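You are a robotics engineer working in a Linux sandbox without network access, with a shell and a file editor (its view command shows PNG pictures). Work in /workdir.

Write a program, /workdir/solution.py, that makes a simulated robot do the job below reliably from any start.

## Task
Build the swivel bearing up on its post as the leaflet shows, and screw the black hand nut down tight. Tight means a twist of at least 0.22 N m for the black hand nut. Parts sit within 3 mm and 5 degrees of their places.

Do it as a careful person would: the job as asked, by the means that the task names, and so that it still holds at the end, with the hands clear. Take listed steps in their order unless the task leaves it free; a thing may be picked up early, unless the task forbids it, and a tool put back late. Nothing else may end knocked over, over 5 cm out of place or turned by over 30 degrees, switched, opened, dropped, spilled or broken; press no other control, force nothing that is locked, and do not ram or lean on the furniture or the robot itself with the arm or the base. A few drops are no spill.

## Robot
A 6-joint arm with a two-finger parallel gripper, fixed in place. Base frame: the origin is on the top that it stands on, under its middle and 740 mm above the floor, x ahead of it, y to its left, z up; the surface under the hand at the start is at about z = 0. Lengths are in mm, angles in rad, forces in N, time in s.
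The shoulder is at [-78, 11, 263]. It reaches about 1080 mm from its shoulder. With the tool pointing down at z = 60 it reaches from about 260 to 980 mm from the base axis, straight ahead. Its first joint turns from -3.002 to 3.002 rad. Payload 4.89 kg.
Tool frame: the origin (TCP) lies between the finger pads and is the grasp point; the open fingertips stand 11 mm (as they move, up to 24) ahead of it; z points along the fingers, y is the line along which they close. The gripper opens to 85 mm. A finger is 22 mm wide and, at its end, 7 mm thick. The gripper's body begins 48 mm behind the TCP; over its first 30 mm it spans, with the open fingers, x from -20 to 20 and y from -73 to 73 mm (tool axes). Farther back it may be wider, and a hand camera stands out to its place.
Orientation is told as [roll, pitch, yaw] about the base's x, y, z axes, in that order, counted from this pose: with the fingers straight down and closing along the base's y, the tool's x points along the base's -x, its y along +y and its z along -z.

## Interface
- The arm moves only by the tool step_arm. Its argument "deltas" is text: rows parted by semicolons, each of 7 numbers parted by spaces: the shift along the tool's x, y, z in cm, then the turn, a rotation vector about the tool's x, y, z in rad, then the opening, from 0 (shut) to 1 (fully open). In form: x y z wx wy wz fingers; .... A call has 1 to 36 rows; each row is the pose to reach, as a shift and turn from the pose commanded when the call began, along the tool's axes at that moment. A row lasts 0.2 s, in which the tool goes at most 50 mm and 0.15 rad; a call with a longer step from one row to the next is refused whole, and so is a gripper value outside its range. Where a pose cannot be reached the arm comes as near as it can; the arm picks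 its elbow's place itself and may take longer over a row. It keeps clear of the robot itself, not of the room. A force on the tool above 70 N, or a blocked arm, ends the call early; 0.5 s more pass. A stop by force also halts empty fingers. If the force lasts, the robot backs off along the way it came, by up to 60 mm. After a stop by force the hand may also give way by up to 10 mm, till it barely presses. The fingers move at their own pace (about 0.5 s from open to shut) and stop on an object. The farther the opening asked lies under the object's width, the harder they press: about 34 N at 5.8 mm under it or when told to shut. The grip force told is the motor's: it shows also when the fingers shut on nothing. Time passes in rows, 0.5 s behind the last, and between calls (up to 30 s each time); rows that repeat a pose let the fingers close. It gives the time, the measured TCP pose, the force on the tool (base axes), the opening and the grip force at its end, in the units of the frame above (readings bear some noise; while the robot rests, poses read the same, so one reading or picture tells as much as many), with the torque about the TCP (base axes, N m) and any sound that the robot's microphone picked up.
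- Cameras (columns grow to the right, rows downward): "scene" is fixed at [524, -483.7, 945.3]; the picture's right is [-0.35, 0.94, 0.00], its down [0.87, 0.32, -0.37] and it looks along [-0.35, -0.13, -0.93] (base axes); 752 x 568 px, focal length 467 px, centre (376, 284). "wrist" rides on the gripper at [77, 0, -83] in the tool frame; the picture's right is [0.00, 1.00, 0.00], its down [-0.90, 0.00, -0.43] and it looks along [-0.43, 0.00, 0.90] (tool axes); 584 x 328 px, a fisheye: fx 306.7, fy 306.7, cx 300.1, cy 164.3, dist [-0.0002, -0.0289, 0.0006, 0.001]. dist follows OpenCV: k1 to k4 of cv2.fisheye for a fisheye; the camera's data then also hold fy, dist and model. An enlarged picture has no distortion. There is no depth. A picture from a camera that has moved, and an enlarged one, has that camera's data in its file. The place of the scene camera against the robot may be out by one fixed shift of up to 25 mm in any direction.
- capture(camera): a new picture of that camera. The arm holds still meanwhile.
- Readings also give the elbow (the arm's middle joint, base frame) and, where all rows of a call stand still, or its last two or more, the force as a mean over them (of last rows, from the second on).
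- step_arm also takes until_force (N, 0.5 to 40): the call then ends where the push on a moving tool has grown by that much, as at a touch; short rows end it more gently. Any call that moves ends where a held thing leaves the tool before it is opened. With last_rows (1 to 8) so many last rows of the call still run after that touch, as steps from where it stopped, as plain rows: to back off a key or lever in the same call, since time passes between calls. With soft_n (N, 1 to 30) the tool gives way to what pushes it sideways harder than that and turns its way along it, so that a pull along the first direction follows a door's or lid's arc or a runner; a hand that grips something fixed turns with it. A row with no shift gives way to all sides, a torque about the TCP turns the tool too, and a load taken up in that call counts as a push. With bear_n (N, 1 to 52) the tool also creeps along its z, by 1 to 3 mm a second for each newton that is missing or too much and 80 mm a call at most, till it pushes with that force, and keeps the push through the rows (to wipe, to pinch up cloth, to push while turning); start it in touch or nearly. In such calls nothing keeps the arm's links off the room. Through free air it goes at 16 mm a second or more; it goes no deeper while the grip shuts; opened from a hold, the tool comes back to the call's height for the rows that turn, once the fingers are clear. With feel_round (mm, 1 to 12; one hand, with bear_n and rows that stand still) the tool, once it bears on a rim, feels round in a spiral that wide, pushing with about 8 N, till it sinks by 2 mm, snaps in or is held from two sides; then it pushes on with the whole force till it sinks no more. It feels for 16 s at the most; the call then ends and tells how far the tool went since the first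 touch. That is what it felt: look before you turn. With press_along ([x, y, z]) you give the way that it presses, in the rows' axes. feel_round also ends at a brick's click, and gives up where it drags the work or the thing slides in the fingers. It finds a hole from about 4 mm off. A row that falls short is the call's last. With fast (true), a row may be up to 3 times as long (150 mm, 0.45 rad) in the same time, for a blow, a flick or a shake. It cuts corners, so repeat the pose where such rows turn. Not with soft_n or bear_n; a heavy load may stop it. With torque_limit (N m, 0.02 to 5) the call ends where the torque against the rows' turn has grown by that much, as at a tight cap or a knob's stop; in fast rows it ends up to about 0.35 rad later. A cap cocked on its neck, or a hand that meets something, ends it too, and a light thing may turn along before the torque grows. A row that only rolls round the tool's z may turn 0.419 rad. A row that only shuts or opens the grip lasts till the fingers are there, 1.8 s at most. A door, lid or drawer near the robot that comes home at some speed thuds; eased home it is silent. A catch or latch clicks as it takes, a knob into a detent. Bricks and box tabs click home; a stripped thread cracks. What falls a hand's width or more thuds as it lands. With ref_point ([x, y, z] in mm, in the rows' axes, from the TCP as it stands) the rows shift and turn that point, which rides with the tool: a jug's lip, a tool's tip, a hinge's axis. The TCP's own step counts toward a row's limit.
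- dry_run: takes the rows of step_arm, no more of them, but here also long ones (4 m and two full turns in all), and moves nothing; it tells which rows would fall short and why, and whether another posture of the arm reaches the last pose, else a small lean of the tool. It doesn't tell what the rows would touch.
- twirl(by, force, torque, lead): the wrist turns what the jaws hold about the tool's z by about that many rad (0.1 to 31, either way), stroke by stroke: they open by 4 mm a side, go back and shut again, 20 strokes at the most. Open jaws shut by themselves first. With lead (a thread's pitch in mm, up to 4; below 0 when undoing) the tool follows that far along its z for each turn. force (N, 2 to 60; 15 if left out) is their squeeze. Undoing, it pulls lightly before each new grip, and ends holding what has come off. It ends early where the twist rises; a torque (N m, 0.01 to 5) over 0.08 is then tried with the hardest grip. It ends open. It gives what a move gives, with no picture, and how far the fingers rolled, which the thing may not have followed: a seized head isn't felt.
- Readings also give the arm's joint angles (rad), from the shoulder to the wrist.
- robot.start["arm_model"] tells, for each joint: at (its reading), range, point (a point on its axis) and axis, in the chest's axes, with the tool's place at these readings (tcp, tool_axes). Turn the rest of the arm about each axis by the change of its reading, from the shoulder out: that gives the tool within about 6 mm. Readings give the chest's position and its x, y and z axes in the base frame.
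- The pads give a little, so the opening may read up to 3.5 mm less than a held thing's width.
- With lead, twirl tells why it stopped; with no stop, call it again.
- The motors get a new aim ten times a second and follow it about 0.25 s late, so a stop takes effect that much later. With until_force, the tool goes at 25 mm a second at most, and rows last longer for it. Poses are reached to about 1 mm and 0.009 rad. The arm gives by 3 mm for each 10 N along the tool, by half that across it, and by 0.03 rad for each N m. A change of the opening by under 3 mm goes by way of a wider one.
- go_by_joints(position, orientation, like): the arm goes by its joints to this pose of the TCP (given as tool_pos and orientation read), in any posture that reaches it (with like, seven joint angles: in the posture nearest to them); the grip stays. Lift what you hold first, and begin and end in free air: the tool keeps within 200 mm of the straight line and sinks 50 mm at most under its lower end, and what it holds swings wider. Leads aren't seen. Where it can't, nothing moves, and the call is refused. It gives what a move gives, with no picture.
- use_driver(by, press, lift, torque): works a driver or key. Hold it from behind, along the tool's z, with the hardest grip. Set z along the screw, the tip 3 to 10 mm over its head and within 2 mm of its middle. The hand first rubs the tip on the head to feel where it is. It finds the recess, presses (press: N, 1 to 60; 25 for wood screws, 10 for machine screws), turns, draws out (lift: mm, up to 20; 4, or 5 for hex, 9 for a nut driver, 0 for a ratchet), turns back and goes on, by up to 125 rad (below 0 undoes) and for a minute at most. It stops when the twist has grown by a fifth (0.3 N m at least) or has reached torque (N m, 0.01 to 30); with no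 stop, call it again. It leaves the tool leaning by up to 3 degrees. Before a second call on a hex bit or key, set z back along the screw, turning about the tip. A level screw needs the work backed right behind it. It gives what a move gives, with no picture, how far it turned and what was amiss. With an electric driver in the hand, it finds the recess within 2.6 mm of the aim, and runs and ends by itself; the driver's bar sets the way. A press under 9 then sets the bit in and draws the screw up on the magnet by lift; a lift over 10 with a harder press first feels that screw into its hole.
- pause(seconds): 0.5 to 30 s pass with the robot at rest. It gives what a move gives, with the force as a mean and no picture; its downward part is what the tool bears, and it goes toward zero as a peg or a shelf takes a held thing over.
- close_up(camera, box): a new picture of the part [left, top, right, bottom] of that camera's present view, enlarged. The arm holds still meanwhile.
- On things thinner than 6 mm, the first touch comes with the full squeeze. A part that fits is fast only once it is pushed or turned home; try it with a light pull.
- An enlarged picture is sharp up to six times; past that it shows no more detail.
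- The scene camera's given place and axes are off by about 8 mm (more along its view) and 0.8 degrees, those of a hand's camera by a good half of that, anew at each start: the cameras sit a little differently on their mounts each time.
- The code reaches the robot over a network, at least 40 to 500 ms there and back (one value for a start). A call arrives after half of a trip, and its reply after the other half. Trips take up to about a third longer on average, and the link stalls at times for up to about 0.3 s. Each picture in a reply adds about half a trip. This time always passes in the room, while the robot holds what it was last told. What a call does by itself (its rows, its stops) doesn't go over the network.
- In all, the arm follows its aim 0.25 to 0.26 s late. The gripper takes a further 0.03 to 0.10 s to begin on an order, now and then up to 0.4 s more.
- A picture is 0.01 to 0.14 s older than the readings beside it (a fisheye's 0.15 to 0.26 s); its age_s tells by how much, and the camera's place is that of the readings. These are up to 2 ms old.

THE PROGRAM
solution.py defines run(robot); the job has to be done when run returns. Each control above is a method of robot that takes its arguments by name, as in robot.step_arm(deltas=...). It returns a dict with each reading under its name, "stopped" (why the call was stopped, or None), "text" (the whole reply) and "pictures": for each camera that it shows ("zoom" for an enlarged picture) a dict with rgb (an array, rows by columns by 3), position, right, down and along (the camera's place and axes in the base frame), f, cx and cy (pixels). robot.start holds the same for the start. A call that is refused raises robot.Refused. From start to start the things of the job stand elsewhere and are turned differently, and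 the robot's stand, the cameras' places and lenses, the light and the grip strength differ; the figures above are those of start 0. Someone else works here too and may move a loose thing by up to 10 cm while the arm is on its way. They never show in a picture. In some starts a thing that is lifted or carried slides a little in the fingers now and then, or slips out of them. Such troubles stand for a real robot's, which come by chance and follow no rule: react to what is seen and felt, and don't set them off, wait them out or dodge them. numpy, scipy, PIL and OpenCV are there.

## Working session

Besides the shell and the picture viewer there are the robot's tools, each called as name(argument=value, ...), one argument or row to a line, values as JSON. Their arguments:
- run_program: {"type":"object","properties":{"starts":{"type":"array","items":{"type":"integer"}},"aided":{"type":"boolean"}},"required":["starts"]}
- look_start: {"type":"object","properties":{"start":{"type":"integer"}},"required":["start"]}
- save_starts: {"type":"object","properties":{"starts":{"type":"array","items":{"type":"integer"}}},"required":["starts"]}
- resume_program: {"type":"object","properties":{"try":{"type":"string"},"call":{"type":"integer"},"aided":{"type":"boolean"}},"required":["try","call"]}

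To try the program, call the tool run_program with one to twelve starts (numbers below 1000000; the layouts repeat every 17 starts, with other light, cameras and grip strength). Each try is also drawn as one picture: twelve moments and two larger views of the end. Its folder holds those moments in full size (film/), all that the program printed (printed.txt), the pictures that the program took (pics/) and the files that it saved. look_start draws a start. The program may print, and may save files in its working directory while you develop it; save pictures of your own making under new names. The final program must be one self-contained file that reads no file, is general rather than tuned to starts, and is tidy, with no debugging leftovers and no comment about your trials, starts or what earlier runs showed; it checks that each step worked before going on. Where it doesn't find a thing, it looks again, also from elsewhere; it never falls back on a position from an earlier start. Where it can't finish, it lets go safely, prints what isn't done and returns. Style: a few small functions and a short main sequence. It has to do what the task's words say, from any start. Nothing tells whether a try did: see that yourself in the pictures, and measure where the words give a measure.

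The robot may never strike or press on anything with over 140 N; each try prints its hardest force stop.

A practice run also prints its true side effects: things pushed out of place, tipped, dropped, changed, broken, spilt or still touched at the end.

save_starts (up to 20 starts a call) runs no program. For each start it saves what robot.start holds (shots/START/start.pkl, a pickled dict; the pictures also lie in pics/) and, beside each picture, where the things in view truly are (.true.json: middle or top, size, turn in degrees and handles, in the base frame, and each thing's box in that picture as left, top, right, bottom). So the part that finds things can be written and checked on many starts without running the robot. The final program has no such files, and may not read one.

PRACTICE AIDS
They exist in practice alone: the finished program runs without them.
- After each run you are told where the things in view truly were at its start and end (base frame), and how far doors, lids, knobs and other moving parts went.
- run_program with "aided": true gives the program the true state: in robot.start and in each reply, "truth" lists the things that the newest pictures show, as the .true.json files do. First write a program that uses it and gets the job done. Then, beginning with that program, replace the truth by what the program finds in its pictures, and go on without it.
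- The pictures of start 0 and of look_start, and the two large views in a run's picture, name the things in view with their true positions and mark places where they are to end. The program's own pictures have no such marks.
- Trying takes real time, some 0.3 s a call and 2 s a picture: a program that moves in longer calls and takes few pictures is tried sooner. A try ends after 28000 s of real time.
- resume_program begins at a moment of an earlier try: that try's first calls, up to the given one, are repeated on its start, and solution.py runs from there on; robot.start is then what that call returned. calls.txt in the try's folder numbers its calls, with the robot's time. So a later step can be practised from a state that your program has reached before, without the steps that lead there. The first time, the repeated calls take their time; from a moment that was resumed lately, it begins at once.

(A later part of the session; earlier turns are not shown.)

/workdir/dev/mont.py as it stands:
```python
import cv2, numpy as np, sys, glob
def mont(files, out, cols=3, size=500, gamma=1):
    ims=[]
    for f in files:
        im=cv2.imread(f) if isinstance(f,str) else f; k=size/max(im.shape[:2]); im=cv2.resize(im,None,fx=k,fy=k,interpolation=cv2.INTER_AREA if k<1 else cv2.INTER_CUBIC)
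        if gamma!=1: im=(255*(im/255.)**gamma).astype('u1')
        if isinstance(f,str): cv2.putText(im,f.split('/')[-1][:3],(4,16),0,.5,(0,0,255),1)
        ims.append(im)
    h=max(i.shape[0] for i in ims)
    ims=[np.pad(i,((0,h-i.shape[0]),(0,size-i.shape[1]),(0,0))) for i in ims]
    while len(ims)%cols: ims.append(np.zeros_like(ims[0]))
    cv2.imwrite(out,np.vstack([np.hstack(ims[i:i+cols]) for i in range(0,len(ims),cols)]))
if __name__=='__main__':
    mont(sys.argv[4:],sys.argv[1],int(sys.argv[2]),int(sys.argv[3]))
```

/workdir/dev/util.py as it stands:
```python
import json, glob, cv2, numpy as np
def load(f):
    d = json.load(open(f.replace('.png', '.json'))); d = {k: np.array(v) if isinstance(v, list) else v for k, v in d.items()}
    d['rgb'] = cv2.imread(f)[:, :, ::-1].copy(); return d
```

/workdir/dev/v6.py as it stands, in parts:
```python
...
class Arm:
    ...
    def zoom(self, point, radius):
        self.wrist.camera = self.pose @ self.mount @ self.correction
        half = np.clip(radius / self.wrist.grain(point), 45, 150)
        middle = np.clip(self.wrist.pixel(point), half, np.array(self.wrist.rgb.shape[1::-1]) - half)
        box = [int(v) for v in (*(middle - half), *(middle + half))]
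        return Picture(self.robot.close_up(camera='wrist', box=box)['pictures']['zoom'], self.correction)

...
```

```bash
cd /workdir; ls runs/066_start3021 runs/066_start3021/pics | head -150 | tr '\n' ' '; echo; tail -60 runs/066_start3021/calls.txt | cut -c1-260
```

```text
runs/066_start3021: calls.txt film film.png pics printed.txt solution.py  runs/066_start3021/pics: 000_scene.json 000_scene.png 000_wrist.json 000_wrist.png 005_wrist.json 005_wrist.png 009_zoom.json 009_zoom.png 013_zoom.json 013_zoom.png 016_zoom.json 016_zoom.png 020_zoom.json 020_zoom.png 025_zoom.json 025_zoom.png 029_zoom.json 029_zoom.png 033_zoom.json 033_zoom.png 037_zoom.json 037_zoom.png 041_zoom.json 041_zoom.png 045_zoom.json 045_zoom.png 049_zoom.json 049_zoom.png 053_zoom.json 053_zoom.png 057_zoom.json 057_zoom.png 070_zoom.json 070_zoom.png 074_zoom.json 074_zoom.png 087_zoom.json 087_zoom.png 096_zoom.json 096_zoom.png 100_zoom.json 100_zoom.png 104_zoom.json 104_zoom.png 116_zoom.json 116_zoom.png 126_zoom.json 126_zoom.png 129_zoom.json 129_zoom.png 133_zoom.json 133_zoom.png 137_zoom.json 137_zoom.png 140_zoom.json 140_zoom.png 144_zoom.json 144_zoom.png 148_zoom.json 148_zoom.png 151_zoom.json 151_zoom.png 155_zoom.json 155_zoom.png 158_zoom.json 158_zoom.png 162_zoom.json 162_zoom.png 165_zoom.json 165_zoom.png 177_zoom.json 177_zoom.png 186_zoom.json 186_zoom.png 189_zoom.json 189_zoom.png 197_zoom.json 197_zoom.png 201_zoom.json 201_zoom.png 204_zoom.json 204_zoom.png 216_zoom.json 216_zoom.png 220_zoom.json 220_zoom.png 223_zoom.json 223_zoom.png 226_zoom.json 226_zoom.png 230_zoom.json 230_zoom.png 233_zoom.json 233_zoom.png 236_zoom.json 236_zoom.png 240_zoom.json 240_zoom.png 243_zoom.json 243_zoom.png 247_zoom.json 247_zoom.png 250_zoom.json 250_zoom.png 253_zoom.json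 253_zoom.png 257_zoom.json 257_zoom.png 260_zoom.json 260_zoom.png 263_zoom.json 263_zoom.png 267_zoom.json 267_zoom.png 270_zoom.json 270_zoom.png 
172 445.9 s dry_run
173 447.1 s step_arm
174 451.5 s step_arm
175 452.6 s step_arm
176 454.2 s step_arm
177 456.0 s step_arm
178 456.1 s dry_run
179 458.7 s step_arm
180 459.0 s dry_run
181 463.5 s step_arm
182 463.6 s close_up
183 476.5 s dry_run
184 482.5 s step_arm
185 482.6 s close_up
186 489.1 s dry_run
187 493.3 s step_arm
188 493.4 s close_up
189 498.9 s dry_run
190 505.9 s step_arm
191 505.9 s close_up
192 514.8 s dry_run
193 519.9 s step_arm
194 520.0 s close_up
195 524.7 s dry_run
196 532.3 s step_arm
197 532.4 s close_up
198 537.2 s dry_run
199 541.6 s step_arm
200 541.6 s close_up
201 547.9 s dry_run
202 554.9 s step_arm
203 554.9 s close_up
204 562.2 s dry_run
205 567.4 s step_arm
206 567.5 s close_up
207 572.1 s dry_run
208 579.7 s step_arm
209 579.8 s close_up
210 585.1 s dry_run
211 589.5 s step_arm
212 589.6 s close_up
213 596.1 s dry_run
214 603.0 s step_arm
215 603.1 s close_up
216 612.1 s dry_run
217 617.3 s step_arm
218 617.4 s close_up
219 622.5 s dry_run
220 630.1 s step_arm
221 630.1 s close_up
222 635.5 s dry_run
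223 639.9 s step_arm
224 640.0 s close_up
225 646.2 s dry_run
226 653.1 s step_arm
227 653.2 s close_up
228 662.2 s dry_run
229 667.4 s step_arm
230 667.4 s close_up
231 677.1 s step_arm
```

View /workdir/runs/066_start3021/film.png

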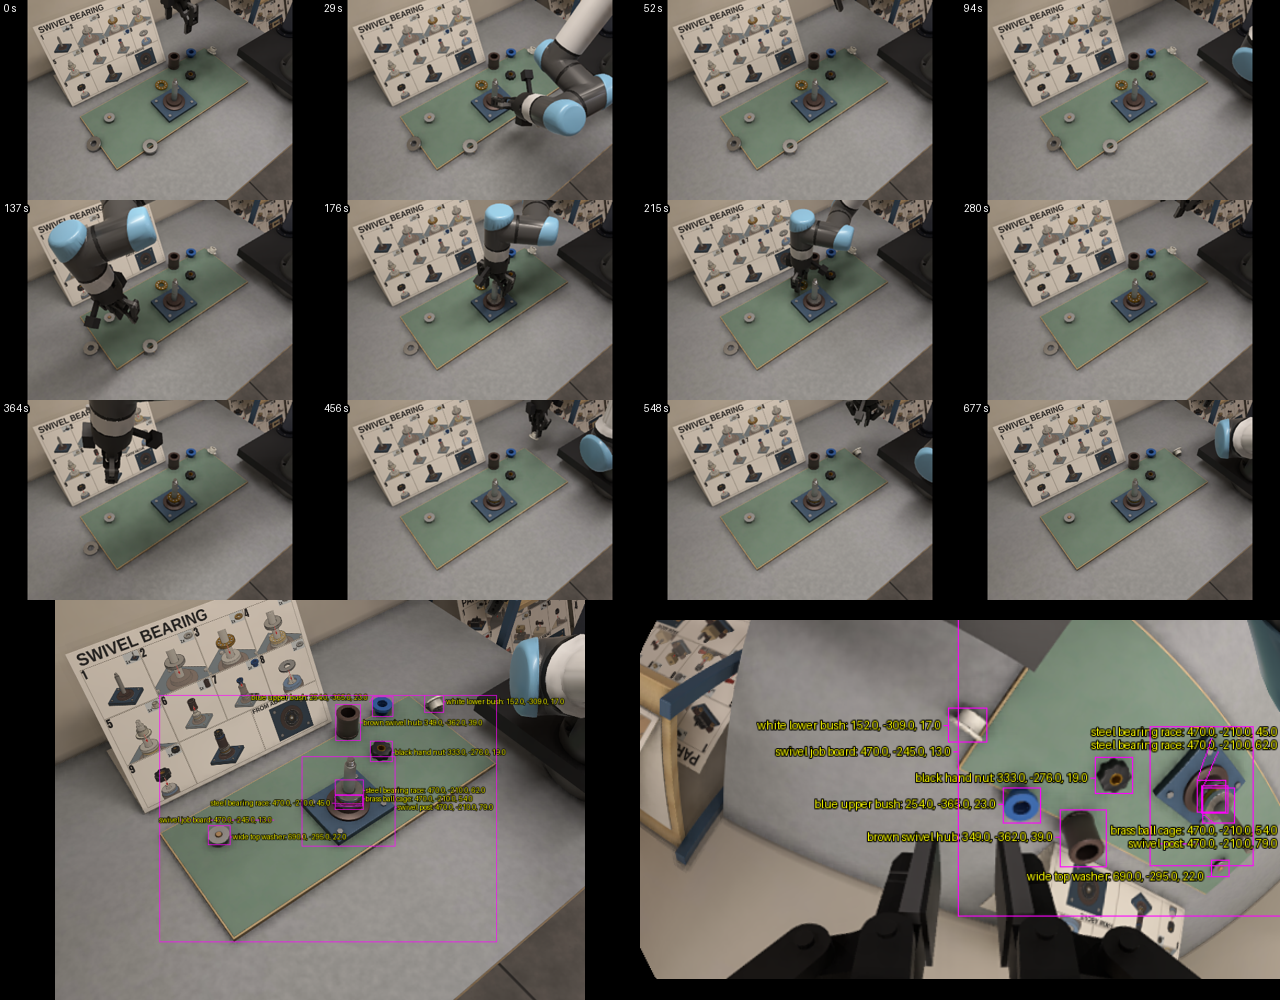

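```bash
cd /workdir; cat src/g_handle.py src/h_main.py
```

```text
# ---------------------------------------------------------------- handling

STEEPEST = 1.3  # the most that the hand may lean while it holds a part upright


@lru_cache(maxsize=None)
def grips(shape, pitch):
    """Places for the TCP in the part's frame when the hand leans so against it, and how poor each hold is."""
    R, tip = turn(Y * pitch) @ DOWN, fingertip(shape.width)
    length, for_turning = np.ptp(shape.band[:, 2]), shape is NUT and abs(pitch) < 0.1
    balls, places, costs = hand_balls(shape.width + 3), [], []
    balls = np.vstack([balls, balls[balls[:, 3] == 0] * [0.5, 1, 1, 1]])  # dense enough for a thin flange
    for side, depth in product((0, -4, 4, -7, 7), np.arange(-21, 16, 1.0 if length < 10 else 3.0)):
        tool = Pose(shape.band.mean(0) - R @ [side, 0, tip - depth], R)
        x, _, z = tool.local(shape.band).T
        hold = np.mean((abs(x) < 9.5) & (z < tip) & (z > tip - 34)) * length / min(length, 24)
        free = (Thing(shape, Pose()).distance(tool(balls[:, :3])) - balls[:, 3]).min() > 0.9
        if free and hold > 0.35:
            places.append(tool.p)
            costs.append(4 * max(1 - hold, 0) + (1.0 if for_turning else 0.08) * abs(side) + 0.02 * abs(depth))
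    return np.reshape(places, (-1, 3)), np.array(costs)


def stances(arm, thing):
    """Ways for the hand to stand to a part, the simplest first: (cost, the part's pose, pitch)."""
    shape, found = thing.shape, []
    axis = thing.pose.axis if norm(thing.pose.axis[:2]) > 0.06 else Z * np.sign(thing.pose.axis[2])
    for sign, roll, pitch in product((1,) if shape.sided else (1, -1), circle(24), circle(32) - np.pi):
        part = Pose(thing.pose.p, toward(sign * axis) @ turn(Z * roll))
        tool = part @ Pose(R=turn(Y * pitch) @ DOWN)
        tilt = angle(tool.axis, -Z)
        if tilt < 1.2:
            later = pitch if abs(pitch) < STEEPEST else pitch - np.sign(pitch) * np.pi / 2
            detours = 2 * (abs(pitch) > STEEPEST) + (shape is NUT and abs(pitch) > 0.1)
            detours += 2 * (detours > 0 and later < -0.7)  # the camera would be in the way of setting it down
            edge_on = max(0, 0.6 - abs(unit(tool(arm.mount.p) - part.p) @ part.axis))
            found.append((4 * detours + abs(later) + 0.6 * tilt + 1.5 * (later ** 2 + tilt ** 2) + 2.5 * edge_on
                          + 0.3 * arm.travel_cost(tool), part, pitch))
    return sorted((stance for stance in found if np.isfinite(stance[0])), key=lambda stance: stance[0])


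def best_grasp(bench, shape, part, pitch):
    """The best grasp in this stance that has room: (cost, [the poses before and at it], opening)."""
    places, costs = grips(shape, pitch)
    tool, shifts = part @ Pose(R=turn(Y * pitch) @ DOWN), places @ part.R.T
    if len(places) and bench.room(tool + shifts[costs.argmin()], shape.width)[1] > -15:
        shut = bench.room(tool, shape.width, shifts=shifts)
        for spare, penalty in ((28, 0), (18, 0.4), (8, 1.5)):
            fingers, bulk = np.minimum(shut, bench.room(tool, min(shape.width + spare, 85), shifts=shifts))
            cramped = 0.8 * np.maximum(1.2 - fingers, 0) + 0.1 * np.maximum(20 - bulk, 0)
            total = np.where((fingers > 0.4) & (bulk > 2), costs + penalty + cramped, np.inf)
            grasp, opening = tool + shifts[total.argmin()], shape.width + min(spare, 18)
            ways = np.array([lift * Z - back * tool.axis for lift in (0, 12) for back in range(0, 80, 10)])
            if np.isfinite(total.min()) and bench.room(grasp, opening, shifts=ways).min() > 0.4:
                yield total.min(), [grasp + -70 * tool.axis, grasp], opening


def grasps(arm, bench, thing):
    """Ways to take a part, the best first; the fingers' opening is set for each."""
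    def hidden(tool):
        return 1 - bench.in_sight(tool(arm.mount.p), thing.pose.p + 12 * spokes(5), thing.shape.size + 5).mean()
    queue = []
    for least, part, pitch in stances(arm, thing) + [(np.inf, None, None)]:
        while queue and queue[0][0] < least + 0.7:
            _, poses, arm.opening = queue.pop(0)
            if not arm.was_refused(poses[-1]):
                yield poses
        if part:
            queue += [(least + cost + 5 * hidden(poses[0]), poses, opening)
                      for cost, poses, opening in best_grasp(bench, thing.shape, part, pitch)]
            queue.sort(key=lambda option: option[0])


def close_in(arm, bench, thing, picture):
    """Stands before a part and measures it again; returns it and the pose to grip it, or None."""
    shape = thing.shape
    for _ in range(3):
        if not go_to_first(arm, bench, grasps(arm, bench, thing)):
            say('  no grasp')  # dbg
            break
        near = arm.zoom(thing.pose.p, 60)
        guesses = search(near, shape, thing.pose.p, leanings(shape), 20) + [thing]
        seen = likeliest(near, fits([near], guesses), POST_TOP + 9)
        if not seen or seen.score < 0.35:
            say('  gone', seen and seen.score)  # dbg
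            break
        both = likeliest(near, fits([picture, near], guesses + [seen]), POST_TOP + 9)
        seen = both if both and rate(near, shape, both.pose) > 0.8 * seen.score else seen
        thing = bench.laid(top_told(near, seen, thing) if shape is NUT else seen, near.camera.p)
        tell(arm, '  near', thing, seen)  # dbg
        for before, grasp in grasps(arm, bench, thing):
            if norm(before.p - arm.pose.p) > 25 or angle(before.R, arm.pose.R) > 0.3:
                break
            if arm.can_follow(line(arm.pose, before) + [grasp]):
                arm.move(before)
                return thing, grasp
        picture = near
    return thing, None


def take_off(arm, load):
    """Lifts the nut from the post, undoing it for as long as the thread holds it."""
    for _ in range(5):
        arm.set_fingers(NUT.width - 9)
        say('  take off', arm.pose.p, arm.width)  # dbg
        if not (arm.creep(arm.pose + 25 * Z, 8) and arm.holds(NUT)):
            return
        arm.twirl(-20, 2 * TORQUE)
    let_go(arm, load, 60 * Z)
    raise Stuck('the nut binds on the thread')


def take(arm, bench, thing, grasp):
    """Goes on to this grasp, grips the part and lifts it; returns it in the tool's frame, or None."""
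    shape, opening = thing.shape, arm.opening
    arm.move(arm.pose + -3 * grasp.axis if arm.creep(grasp, 6) else grasp)
    if norm(arm.pose.p - grasp.p) < 7:
        if shape is WASHER and bench.room(grasp, shape.width)[0] < 2:  # so thin that the tips must touch the ground
            arm.set_fingers(shape.width + 6)
            arm.creep(arm.pose + 4 * grasp.axis, 2)
        arm.set_fingers(shape.width - 9)
        say('  grip', arm.width, arm.pose.p - grasp.p, 'tilt', angle(grasp.axis, -Z), 'pitch', angle(grasp.axis, -thing.pose.axis), arm.force)  # dbg
        if arm.holds(shape):
            load = Thing(shape, arm.pose.inverse() @ thing.pose)
            threaded = norm((thing.pose.p - bench.post.pose.p)[:2]) < 10
            if threaded and shape is NUT:
                take_off(arm, load)
            up = arm.pose + (12 + threaded * (POST_TOP - shape.foot(thing.pose))) * Z
            arm.follow(line(arm.pose, up, 6) + line(up, up + -60 * up.axis, 20))
            return load
        arm.set_fingers(opening)
    arm.move(grasp + -70 * grasp.axis)


def pull_out(arm, bench, hub, eye):
    """Takes a hub that has rolled against something by its ends, and lays it where there is room."""
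    lying = Thing(LYING_HUB, Pose(on_level(eye, hub.pose.p, bench.ground(hub.pose.p) + LYING_HUB.half)))
    by_ends = (poses for poses in grasps(arm, bench, lying) if abs(poses[1].R[:, 1] @ hub.pose.axis) > 0.985)
    poses = go_to_first(arm, bench, by_ends)
    say('  pull out', lying.pose.p, bool(poses))  # dbg
    load = poses and take(arm, bench, lying, poses[1])
    if load:
        set_down(arm, bench, load)
    return bool(load)


def pick(arm, bench, thing, picture):
    """Measures, grips and lifts a part; returns it in the tool's frame, or None."""
    thing, grasp = close_in(arm, bench, thing, picture)
    if grasp:
        load = take(arm, bench, thing, grasp)
        if load:
            return load
    elif thing.shape is HUB and abs(thing.pose.axis[2]) < 0.17 and pull_out(arm, bench, thing, picture.camera.p):
        return None
    bench.relist(bench.loose + [Thing(thing.shape, thing.pose, 0.25)])


def look_in_hand(arm, load):
    """The held part as it lies in the fingers now."""
    def off_pads(points):
        x, y, _ = arm.pose.local(points).T
        return (abs(y) < arm.width / 2 - 2) | (x > 14)
    guess = arm.pose @ load.pose
    picture = arm.zoom(guess.p, 50)
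    seen = locate(picture, load.shape, guess.p, guess.R @ leanings(load.shape, 0.7), 15, keep=off_pads)
    if seen: tell(arm, '  hand', seen, Thing(load.shape, guess))  # dbg
    else: say('  hand: not seen')  # dbg
    return Thing(load.shape, arm.pose.inverse() @ seen.pose) if seen else load


def holding(arm, load, place, lean=0.0):
    """Tool poses that hold the part at a place, upright or leaning so much, the nearest first."""
    axis = load.pose.axis * (1 if load.shape.sided or load.pose.axis[2] < 0 else -1)
    axes = [turn(Z * yaw) @ toward(axis).T @ turn(Y * lean) for yaw in circle(24)]
    poses = [Pose(place - R @ load.pose.p, R) for R in axes if -R[2, 2] > np.cos(STEEPEST)]
    return sorted(poses, key=arm.travel_cost)


def free_depth(bench, tool, width, most):
    """How far the hand can go down from this pose, and open there."""
    depths = np.linspace(0, most, int(most) + 2)
    free = np.min([bench.room(tool, w, shifts=-np.outer(depths, Z)) for w in (width, width + 12)], (0, 1)) > 1
    return depths[max(np.cumprod(free).sum() - 1, 0)]


def let_go(arm, load, away):
    arm.set_fingers(load.shape.width + 12)
    arm.move(arm.pose + away)


def set_down(arm, bench, load):
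    """Puts the held part on a free place, as near upright as can be, to be taken anew."""
    shape = load.shape
    places = bench.board([(x, y, z) for x in range(-240, 241, 40)
                          for y, z in ((-70, 0), (0, 0), (70, 0), (-190, -MAT))])
    free = [p for p in places if bench.distance(p + 12 * Z + grid(50, 10)).min() > 10]
    free.sort(key=lambda p: norm(p - arm.pose.p) + 3 * max(0, 480 - norm(p)))

    def options():
        for lean, place in product((0, 1.57, -1.57, 1.72, -1.72, 1.9, -1.9, np.pi), free[:8]):
            for tool in holding(arm, load, place + 70 * Z, lean):
                depth = shape.foot(tool @ load.pose) - place[2]
                if free_depth(bench, tool, shape.width, depth) > depth - 5:
                    yield [tool, tool + -depth * Z]
    poses = go_to_first(arm, bench, options(), load)
    say('  set down', poses and poses[1].p)  # dbg
    if arm.holds(shape):
        depth = arm.pose.p[2] - poses[1].p[2] + 15 if poses else free_depth(bench, arm.pose, shape.width, 300)
        arm.creep(arm.pose + -depth * Z, 4)
        bench.relist(bench.loose + [Thing(shape, arm.pose @ load.pose, 0.5)])
        let_go(arm, load, 5 * Z - 70 * arm.pose.axis)


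# ----------------------------------------------------------------- the job

def bring_near(arm, bench, load):
    """Carries the part low and upright to the post's side, where there is room for that."""
    away = (arm.pose.p - bench.post.pose.p) * (X + Y)
    place = bench.on_post(85 + load.shape.half) + unit(away) * min(norm(away), 125)
    options = ([tool] for tool in holding(arm, load, place)
               if bench.room(tool, arm.width, load).min() > 24 and free_depth(bench, tool, arm.width, 46) > 45)
    if arm.holds(load.shape):
        go_to_first(arm, bench, options, load, HEIGHTS[:2])


def centre_over_post(arm, bench, load):
    """Holds the part upright over the post; returns it as it lies in the fingers, or None."""
    for _ in range(3):
        above = bench.on_post(POST_TOP + 20 + load.shape.half)
        depth = 36 if load.shape in (WASHER, NUT) else 60
        options = ([tool, tool + -depth * Z] for tool in holding(arm, load, above)
                   if free_depth(bench, tool, load.shape.width, depth) > depth - 11)
        if not (arm.holds(load.shape) and go_to_first(arm, bench, options, load) and arm.holds(load.shape)):
            return None
        load = look_in_hand(arm, load)
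        axis = arm.pose.R @ load.pose.axis
        if norm(axis[:2]) < 0.2:
            R = toward(axis * np.sign(axis[2])).T @ arm.pose.R
            for height in (0, -12):
                arm.move(Pose(above + height * Z - R @ load.pose.p, R))
            return load


def slide_on(arm, bench, load, height):
    """Lowers the part over the post as far as the hand has room, and lets it slide home."""
    start = arm.pose
    middle = start(load.pose.p)
    goal = start + (bench.on_post(middle[2]) - middle)
    goal += -free_depth(bench, goal, load.shape.width, middle[2] - height) * Z
    if arm.creep(goal, 9) and arm.pose.p[2] > goal.p[2] + 2 and arm.holds(load.shape):
        say('  blocked', arm.pose.p - goal.p)  # dbg
        arm.feel_down()
    say('  slid', arm.pose(load.pose.p) - bench.on_post(height), arm.pose.p - goal.p)  # dbg
    threaded = arm.pose.p[2] < goal.p[2] + 6
    if threaded:
        let_go(arm, load, (start.p[2] - arm.pose.p[2] + 15) * Z)
    else:
        arm.move(start + 12 * Z)
    return threaded


def tighten(arm):
    """Grips the nut and turns on bit by bit, by one lobe at most; returns the most twist that it bore at rest."""
    if arm.joints[5] > HIGHEST[5] - 0.9:
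        arm.move(arm.pose.turned(0.9 * Z))
    arm.set_fingers(NUT.width - 9)
    most = 0.0
    for _ in range(42):
        arm.follow([arm.pose.turned(-0.02 * Z)] * 4)
        say('  twist', arm.twist, arm.width, arm.force, arm.joints[5])  # dbg
        most = max(most, arm.twist * arm.holds(NUT))
        if most >= TORQUE:
            break
    arm.set_fingers(NUT.width + 12)
    return most


def screw_on(arm, bench, load, height):
    """Sets the nut on the thread and turns it until it is tight; takes it off again if that fails."""
    def over_seat():
        return arm.pose(load.pose.p)[2] - height

    def at(over):
        return arm.pose + (bench.on_post(height + over) - arm.pose(load.pose.p))
    arm.creep(at(5), 4)
    if not arm.holds(NUT):
        return False
    arm.feel_down()
    say('  nut felt', arm.pose(load.pose.p) - bench.on_post(height), arm.force)  # dbg
    if over_seat() > 3:
        for _ in range(5):
            if arm.twirl(20) or over_seat() < -1:
                say('  twirl', arm.pose(load.pose.p) - bench.on_post(height), arm.force)  # dbg
                arm.move(at(max(over_seat(), 1)))  # with the fingertips clear of the washer
                twist = tighten(arm)
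                if twist >= TIGHT:
                    print(f'The nut bore a steady twist of {twist:.2f} N m.')
                    arm.move(arm.pose + 60 * Z)
                    return True
    take_off(arm, load)
    return False


def fit(arm, bench, load, height):
    """Puts the held part on the post; if that fails, sets it down to be taken anew."""
    is_nut = load.shape is NUT
    bring_near(arm, bench, load)
    for _ in range(1 if is_nut else 4):
        held = centre_over_post(arm, bench, load)
        load = held or load
        askew = norm(load.pose.p[:2]) > 2 or norm(load.pose.axis[:2]) > 0.07
        if not held or is_nut and askew:
            break
        if (screw_on if is_nut else slide_on)(arm, bench, load, height):
            return True
    if arm.holds(load.shape):
        print(f'Setting the {load.shape.name} down for a better grip.')
        set_down(arm, bench, load)
    else:
        print(f'The {load.shape.name} slipped from the fingers.')
    return False


def add_part(arm, bench, shape, height):
    """Fetches a part and builds it in, again and again until it is seen in its place; the nut must be tight too."""
    near, on_post = bench.post.pose.p, None
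    for _ in range(15):
        sighting = on_post or find(arm, bench, shape, near)
        if sighting: tell(arm, shape.name, sighting[0])  # dbg
        load = sighting and pick(arm, bench, *sighting)
        fitted = load and fit(arm, bench, load, height)
        if sighting and not load:
            print(f'The {shape.name} was not gripped; looking again.')
        near = arm.pose.p
        left_at_post = load and norm((near - bench.post.pose.p)[:2]) < 50
        on_post = (left_at_post or not sighting) and look_at_post(arm, bench, shape, height)
        if on_post and seated(bench, on_post[0], height) and (fitted or shape is not NUT):
            bench.built.append(Thing(shape, Pose(bench.on_post(height))))
            return
        if not (sighting or on_post):
            raise Stuck(f'the {shape.name} was not found')
        if shape is NUT and load and not on_post:
            check_washer(arm, bench)
    raise Stuck(f'the {shape.name} could not be put in its place')


def check_washer(arm, bench):
    """Puts the washer back if it has come off with the nut."""
    washer = bench.built.pop()
    if look_at_post(arm, bench, WASHER, washer.pose.p[2]):
        bench.built.append(washer)
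    else:
        add_part(arm, bench, WASHER, washer.pose.p[2])


def withdraw(arm):
    """Lowers whatever is still held until it rests, lets go and draws the hand back."""
    if arm.opening < arm.width - 3:
        arm.creep(arm.pose + -arm.pose.p[2] * Z, 4)
        arm.set_fingers(min(arm.width + 15, 85))
    arm.creep(arm.pose + -70 * arm.pose.axis, 10)


def run(robot):
    arm, bench = Arm(robot), Bench()
    try:
        arm.unfold()
        map_bench(arm, bench)
        for place in bench.board(TILES):
            scan(arm, bench, place)
        for shape, height in STACK:
            add_part(arm, bench, shape, height)
        print('The bearing is built and the nut is tight.')
    except (Stuck, robot.Refused) as trouble:
        withdraw(arm)
        print(f'Stopped: {trouble}. Not done:', ', '.join(shape.name for shape, _ in STACK[len(bench.built):]))
```

```bash
cd /workdir; cat src/f_look.py; python - <<'E'
from PIL import Image, ImageDraw
import glob
fs=sorted(glob.glob('runs/066_start3021/pics/*zoom.png'))[-20:]
W=Image.new('RGB',(5*300,4*260))
for i,f in enumerate(fs):
    im=Image.open(f).convert('RGB'); im.thumbnail((300,260)); ImageDraw.Draw(im).text((3,3),f[-12:-9],fill='red'); W.paste(im,(i%5*300,i//5*260))
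W.save('dev/s3021.png')
E
ls dev; cat dev/off.py
```

```text
# ----------------------------------------------------------------- looking

TILES = [(250, -160, 0), (0, -170, 0), (-280, -160, 0), (-280, 70, 0), (0, 60, 0), (270, 60, 0)]
FAR_TILES = [(x, y, 0) for x in (-450, 450) for y in (-270, 0, 250)] + [(-150, -300, 0), (150, -300, 0)]


def go_to_first(arm, bench, options, load=None, heights=HEIGHTS):
    """Goes to the first tool pose that can be reached, and returns its option, or None.

    Each option is a list of poses: the one to go to, then those that must be possible from there.
    """
    for poses in islice((poses for poses in options if not arm.was_refused(poses[-1])), 80):
        way = bench.route(arm.pose, poses[0], arm.width if load else max(arm.width, arm.opening), load, heights)
        if way and arm.can_follow(way + poses[1:]):
            if load:  # at half speed
                way = [pose for start, end in zip([arm.pose] + way, way) for pose in line(start, end, 22)]
                say('  carry', arm.pose.p, poses[0].p, 'top', max(w.p[2] for w in way), len(way), 'turn', angle(arm.pose.R, poses[0].R))  # dbg
            if not arm.follow(way + [poses[0]] * 3) and norm(arm.pose.p - poses[0].p) < 10:
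                return poses
            if load:
                return None


def aim(arm, bench, point, radius, distance, slant, unlike=(), aside=0.0, across=0 * X):
    """Points the camera at the place round a point: at about this slant, unlike earlier pictures.

    With aside, the place comes to lie that far to one side of the picture;
    with across, the picture's long side keeps near that direction.
    """
    sight = toward(unit(SIGHT + aside * Y))
    wanted = point + np.array([0 * X] + [turn(Z * t) @ X * radius * k for t in circle(6) for k in (0.3, 0.7)])
    views = []
    for lean in sorted({0.0, 0.25, 0.5, 0.75, 1.0, slant}):
        for bearing in circle(12 if lean else 1):
            ray = turn(Z * bearing) @ turn(Y * lean) @ Z
            eye = point + ray * distance
            cost = 4 * abs(lean - slant) - 12 * bench.in_sight(eye, wanted, np.clip(radius, 45, 90)).mean()
            cost += sum(4 * np.exp(-3 * angle(ray, unit(old.camera.p - point))) for old in unlike)
            for roll in circle(12):
                R = toward(ray) @ turn(Z * roll) @ DOWN @ sight.T
                pose = Pose(eye - R @ arm.mount.p, R)
                alike = sum(np.exp(-angle(R @ arm.mount.R, old.camera.R)) for old in unlike)
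                awkward = angle(pose.axis, -Z) + 2 * abs(R[:, 0] @ across) + 0.4 * arm.travel_cost(pose)
                views.append((cost + 4 * alike + awkward, pose))
    views = [pose for cost, pose in sorted(views, key=lambda view: view[0]) if np.isfinite(cost)]
    return go_to_first(arm, bench, ([pose] for pose in views if bench.room(pose, arm.opening).min() > 20))


def overview(arm, bench):
    """A picture of the whole board from above, and the board's pose in it."""
    scene = Picture(arm.robot.start['pictures']['scene'])
    score, board = find_board(scene, 400 * X, 700, circle(60), 10)
    places = [board.p] * bool(score > 0.1) + [turn(Z * bearing) @ X * 420 for bearing in (-0.4, -1.1, 0.4, 1.1)]
    for _ in range(6):
        place = places.pop(0) if places else 400 * X
        if aim(arm, bench, place, 300, 720, 0, across=board.R[:, 0]):
            picture = arm.capture()
            score, board = find_board(picture, place, 500, circle(90), 8)
            if score < 0.6: say('wrist board', score, board.p)  # dbg
            if score > 0.5 and picture.shows(board([[-280, 0, 0], [280, 0, 0], [0, 200, 0]])).all():
                return picture, board
            places = [board.p] * bool(score > 0.2) + places
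    raise Stuck('the board was not found')


def measure_post(arm, bench):
    """Measures the post from several sides, and with it how the camera sits on the hand."""
    pictures, slopes, misses = [], [], []
    middle = bench.post.pose.p
    for distance, aside in [(330, 0), (240, 0.6), (240, -0.6), (220, 0), (280, 0.5), (280, -0.5), (260, 0), (300, 0)]:
        if len(pictures) < 5 and aim(arm, bench, middle, 90, distance, 0.6, pictures, aside):
            picture = arm.zoom(middle, 90)
            seen = locate(picture, POST, middle, [np.eye(3)], 30)
            if not seen or seen.score < 0.35: say('post', seen and seen.score)  # dbg
            if seen:
                pictures.append(picture)
                R, ray = picture.camera.R, seen.pose.p - picture.camera.p
                slopes += [np.r_[n[:2], -n @ R, -np.cross(ray, n) @ R] for n in np.eye(3)]
                misses += list(seen.pose.p - middle)
    if len(pictures) < 3:
        raise Stuck('the post was not found')
    slopes = np.array(slopes)
    change = np.linalg.solve(slopes.T @ slopes + np.diag([0.01] * 5 + [1e4] * 3), slopes.T @ misses)
    for picture in pictures:
        picture.camera = picture.camera @ Pose(change[2:5], turn(change[5:]))
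    bench.post = refine(pictures, Thing(POST, Pose(middle + [*change[:2], 0])), UPRIGHT, calibrate=True)
    arm.correction = pictures[0].given.inverse() @ pictures[0].camera
    say('POST', bench.post.score, bench.post.pose.p, arm.correction.p, np.degrees(Rotation.from_matrix(arm.correction.R).as_rotvec()))  # dbg


def map_bench(arm, bench):
    """Finds the board, the leaflet and the post."""
    picture, board = overview(arm, bench)
    yaw = np.arctan2(board.R[1, 0], board.R[0, 0])

    def fit_board():
        picture.camera = picture.given @ arm.correction
        bench.board = find_board(picture, board.p, 24, yaw + np.arange(-0.08, 0.08, 0.004), 2)[1]
        bench.leaflet = find_leaflet(picture, bench.board)
    fit_board()
    bench.post = Thing(POST, Pose(bench.board([0, -35, POST.half])))
    measure_post(arm, bench)
    fit_board()
    bench.board += bench.post.pose.p - bench.board([0, -35, POST.half])


def scan(arm, bench, place, wanted=None, close=False):
    """Lists the parts round a place anew, each time from elsewhere; returns the picture and the wanted part."""
    def lies_loose(thing):
        off_post = norm((thing.pose.p - bench.post.pose.p)[:2]) > 30
        return off_post and bench.from_leaflet(on_level(eye, thing.pose.p, 13)) > 0
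    place, radius = place * (X + Y) + 15 * Z, 115 if close else 190
    unlike = [picture for at, picture in bench.views if norm(at - place) < 30][-3:]
    if not aim(arm, bench, place, 30 if close else radius, 2.6 * radius, 0.5, unlike):
        return None, None
    picture = arm.zoom(place, radius)
    bench.views.append((place, picture))
    eye, earlier, bench.loose = picture.camera.p, bench.loose, []
    spots = round_spots(picture, place, radius)
    shapes = dict.fromkeys(shape for shape, _ in STACK[len(bench.built):])
    seen = parts_at(picture, spots[bench.in_sight(eye, spots, 20)], shapes, wanted, lies_loose)
    for thing in earlier:
        if any(norm(t.pose.p - thing.pose.p) < 26 for t in seen):
            thing.score *= 0.8
        elif norm(thing.pose.p - place) < 0.8 * radius and bench.in_sight(eye, thing.pose.p[None], 10)[0]:
            thing.score *= 0.4
    bench.relist(earlier + seen)
    return picture, best([t for t in seen if t.shape is wanted and norm(t.pose.p - place) < 150], 0.3)


def find(arm, bench, shape, near):
    """A loose part of this shape and the close picture that shows it, or None."""
    places = [near] + sorted(bench.board(TILES + FAR_TILES), key=lambda place: norm(place - near)) * 2
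    while places:
        listed = best([t for t in bench.loose if t.shape is shape], 0)
        if not listed:
            scan(arm, bench, places.pop(0), shape)
            continue
        picture, thing = scan(arm, bench, listed.pose.p, shape, close=True)
        if thing:
            bench.loose = [t for t in bench.loose if norm(t.pose.p - thing.pose.p) > 26]
            return bench.laid(thing, picture.camera.p), picture
        say('  not there', shape.name, listed.pose.p, listed.score)  # dbg
        bench.loose = [t for t in bench.loose if t is not listed]
        places = [listed.pose.p] * bool(listed.score > 0.16) + places[:-1]


def seen_on_post(bench, picture, shape, height):
    """The part as this picture shows it on the post, in its place or above it, or None."""
    def unhidden(points):
        return bench.in_sight(picture.camera.p, points, 2)
    found = []
    for z in np.arange(height, POST_TOP + shape.half + 12, 14):
        thing = locate(picture, shape, bench.on_post(z), leanings(shape, 0.25), 10, keep=unhidden)
        if thing and looks_like(picture, shape, thing.pose):
            ray, miss = thing.pose.p - picture.camera.p, (bench.on_post(z) - thing.pose.p)[:2]
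            thing.pose += ray * np.clip(miss @ ray[:2] / (ray[:2] @ ray[:2]), -0.05, 0.05)
            on_axis = norm((bench.on_post(z) - thing.pose.p)[:2]) < 7
            if on_axis and shape.foot(thing.pose) > height - shape.half - 6:
                found.append(thing)
    return best(found, 0.53)


def seen_by_post(bench, picture, shape):
    """The part as this picture shows it at the foot of the post, where it may lean on the stack, or None."""
    places = bench.on_post(PLATE + 20) + 42 * spokes(8)
    guesses = [search(picture, shape, place, leanings(shape), 20) for place in places[picture.shows(places)]]
    beside = [t for t in fits([picture], sum(guesses, [])) if norm((t.pose.p - bench.post.pose.p)[:2]) > 22]
    return best([likeliest(picture, beside, PLATE + 20)], 0.5)


def look_at_post(arm, bench, shape, height):
    """Looks for the part on or beside the post from up to three sides; returns it and the picture, or None."""
    pictures, found, middle = [], None, bench.on_post((height + POST_TOP) / 2)
    for slant in (0.75, 0.5, 0.75):
        if aim(arm, bench, middle, 45, 240, slant, pictures):
            pictures.append(arm.zoom(middle, 85))
            seen = seen_on_post(bench, pictures[-1], shape, height)
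            say('  on post', *([seen.score, seen.pose.p - bench.on_post(height), np.degrees(angle(seen.pose.axis, Z))] if seen else [None]))  # dbg
            found = (seen, pictures[-1]) if seen else found
            if seen and seated(bench, seen, height):
                break
    beside = ((seen_by_post(bench, picture, shape), picture) for picture in pictures)
    return found or next((sighting for sighting in beside if sighting[0]), None)


def seated(bench, thing, height):
    miss = thing.pose.p - bench.on_post(height)
    return norm(miss[:2]) < 7 and miss[2] < 3 and norm(thing.pose.axis[:2]) < 0.09


base0.py
bypost.py
carry.py
d3.pkl
end_057.png
endsheet.py
feat.pkl
flipsim.py
fuzz.py
lost.py
m.png
meas.py
meas2.py
mem.log
mont.py
off.py
phantom.py
pole.py
prof.py
rec.py
rect.py
ring.py
s.png
s3021.png
seen.pkl
side.py
spots.pkl
steps.png
steps.py
stuck.py
sumry.sh
t.py
t2.py
t3.py
t3010.py
t3010b.py
truth.py
util.py
v2.py
v3.py
v4.py
v5.py
v6.py
wallsim.py
wide.py
import pickle
import sys; sys.path.insert(0,'/tmp/devb')
from solution import *
import solution as S
from truth import truth
from util import load
from mont import mont
import glob, time
def pics(run):
    log=pickle.load(open(f'../runs/{run}/log.pkl','rb')); fs=sorted(glob.glob(f'../runs/{run}/pics/*_zoom.png'))
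    out=[]
    for f,l in zip(fs,log):
        p=Picture(load(f),Pose(*l['corr'])); p.log=l; p.file=f; out.append(p)
    return out
def draw(p,things,k=2,crop=True,pad=20):
    im=(255*(p.rgb[:,:,::-1]/255)**.7).astype('u1'); im=cv2.resize(im,None,fx=k,fy=k,interpolation=2); U=[]
    for t in things:
        uv=p.pixel(t.shape.seen_from(p.camera.p,t.pose)[0])*k; U.append(uv)
        for u,v in uv: cv2.circle(im,(int(u),int(v)),1,(0,0,255),-1)
    if not crop: return im
    uv=np.vstack(U); lo=np.clip(uv.min(0)-pad,0,len(im)-50).astype(int); n=int((uv.max(0)-lo).max()+pad)
    return im[lo[1]:lo[1]+n,lo[0]:lo[0]+n]
def deg(R): return np.degrees(Rotation.from_matrix(R).as_rotvec())
```

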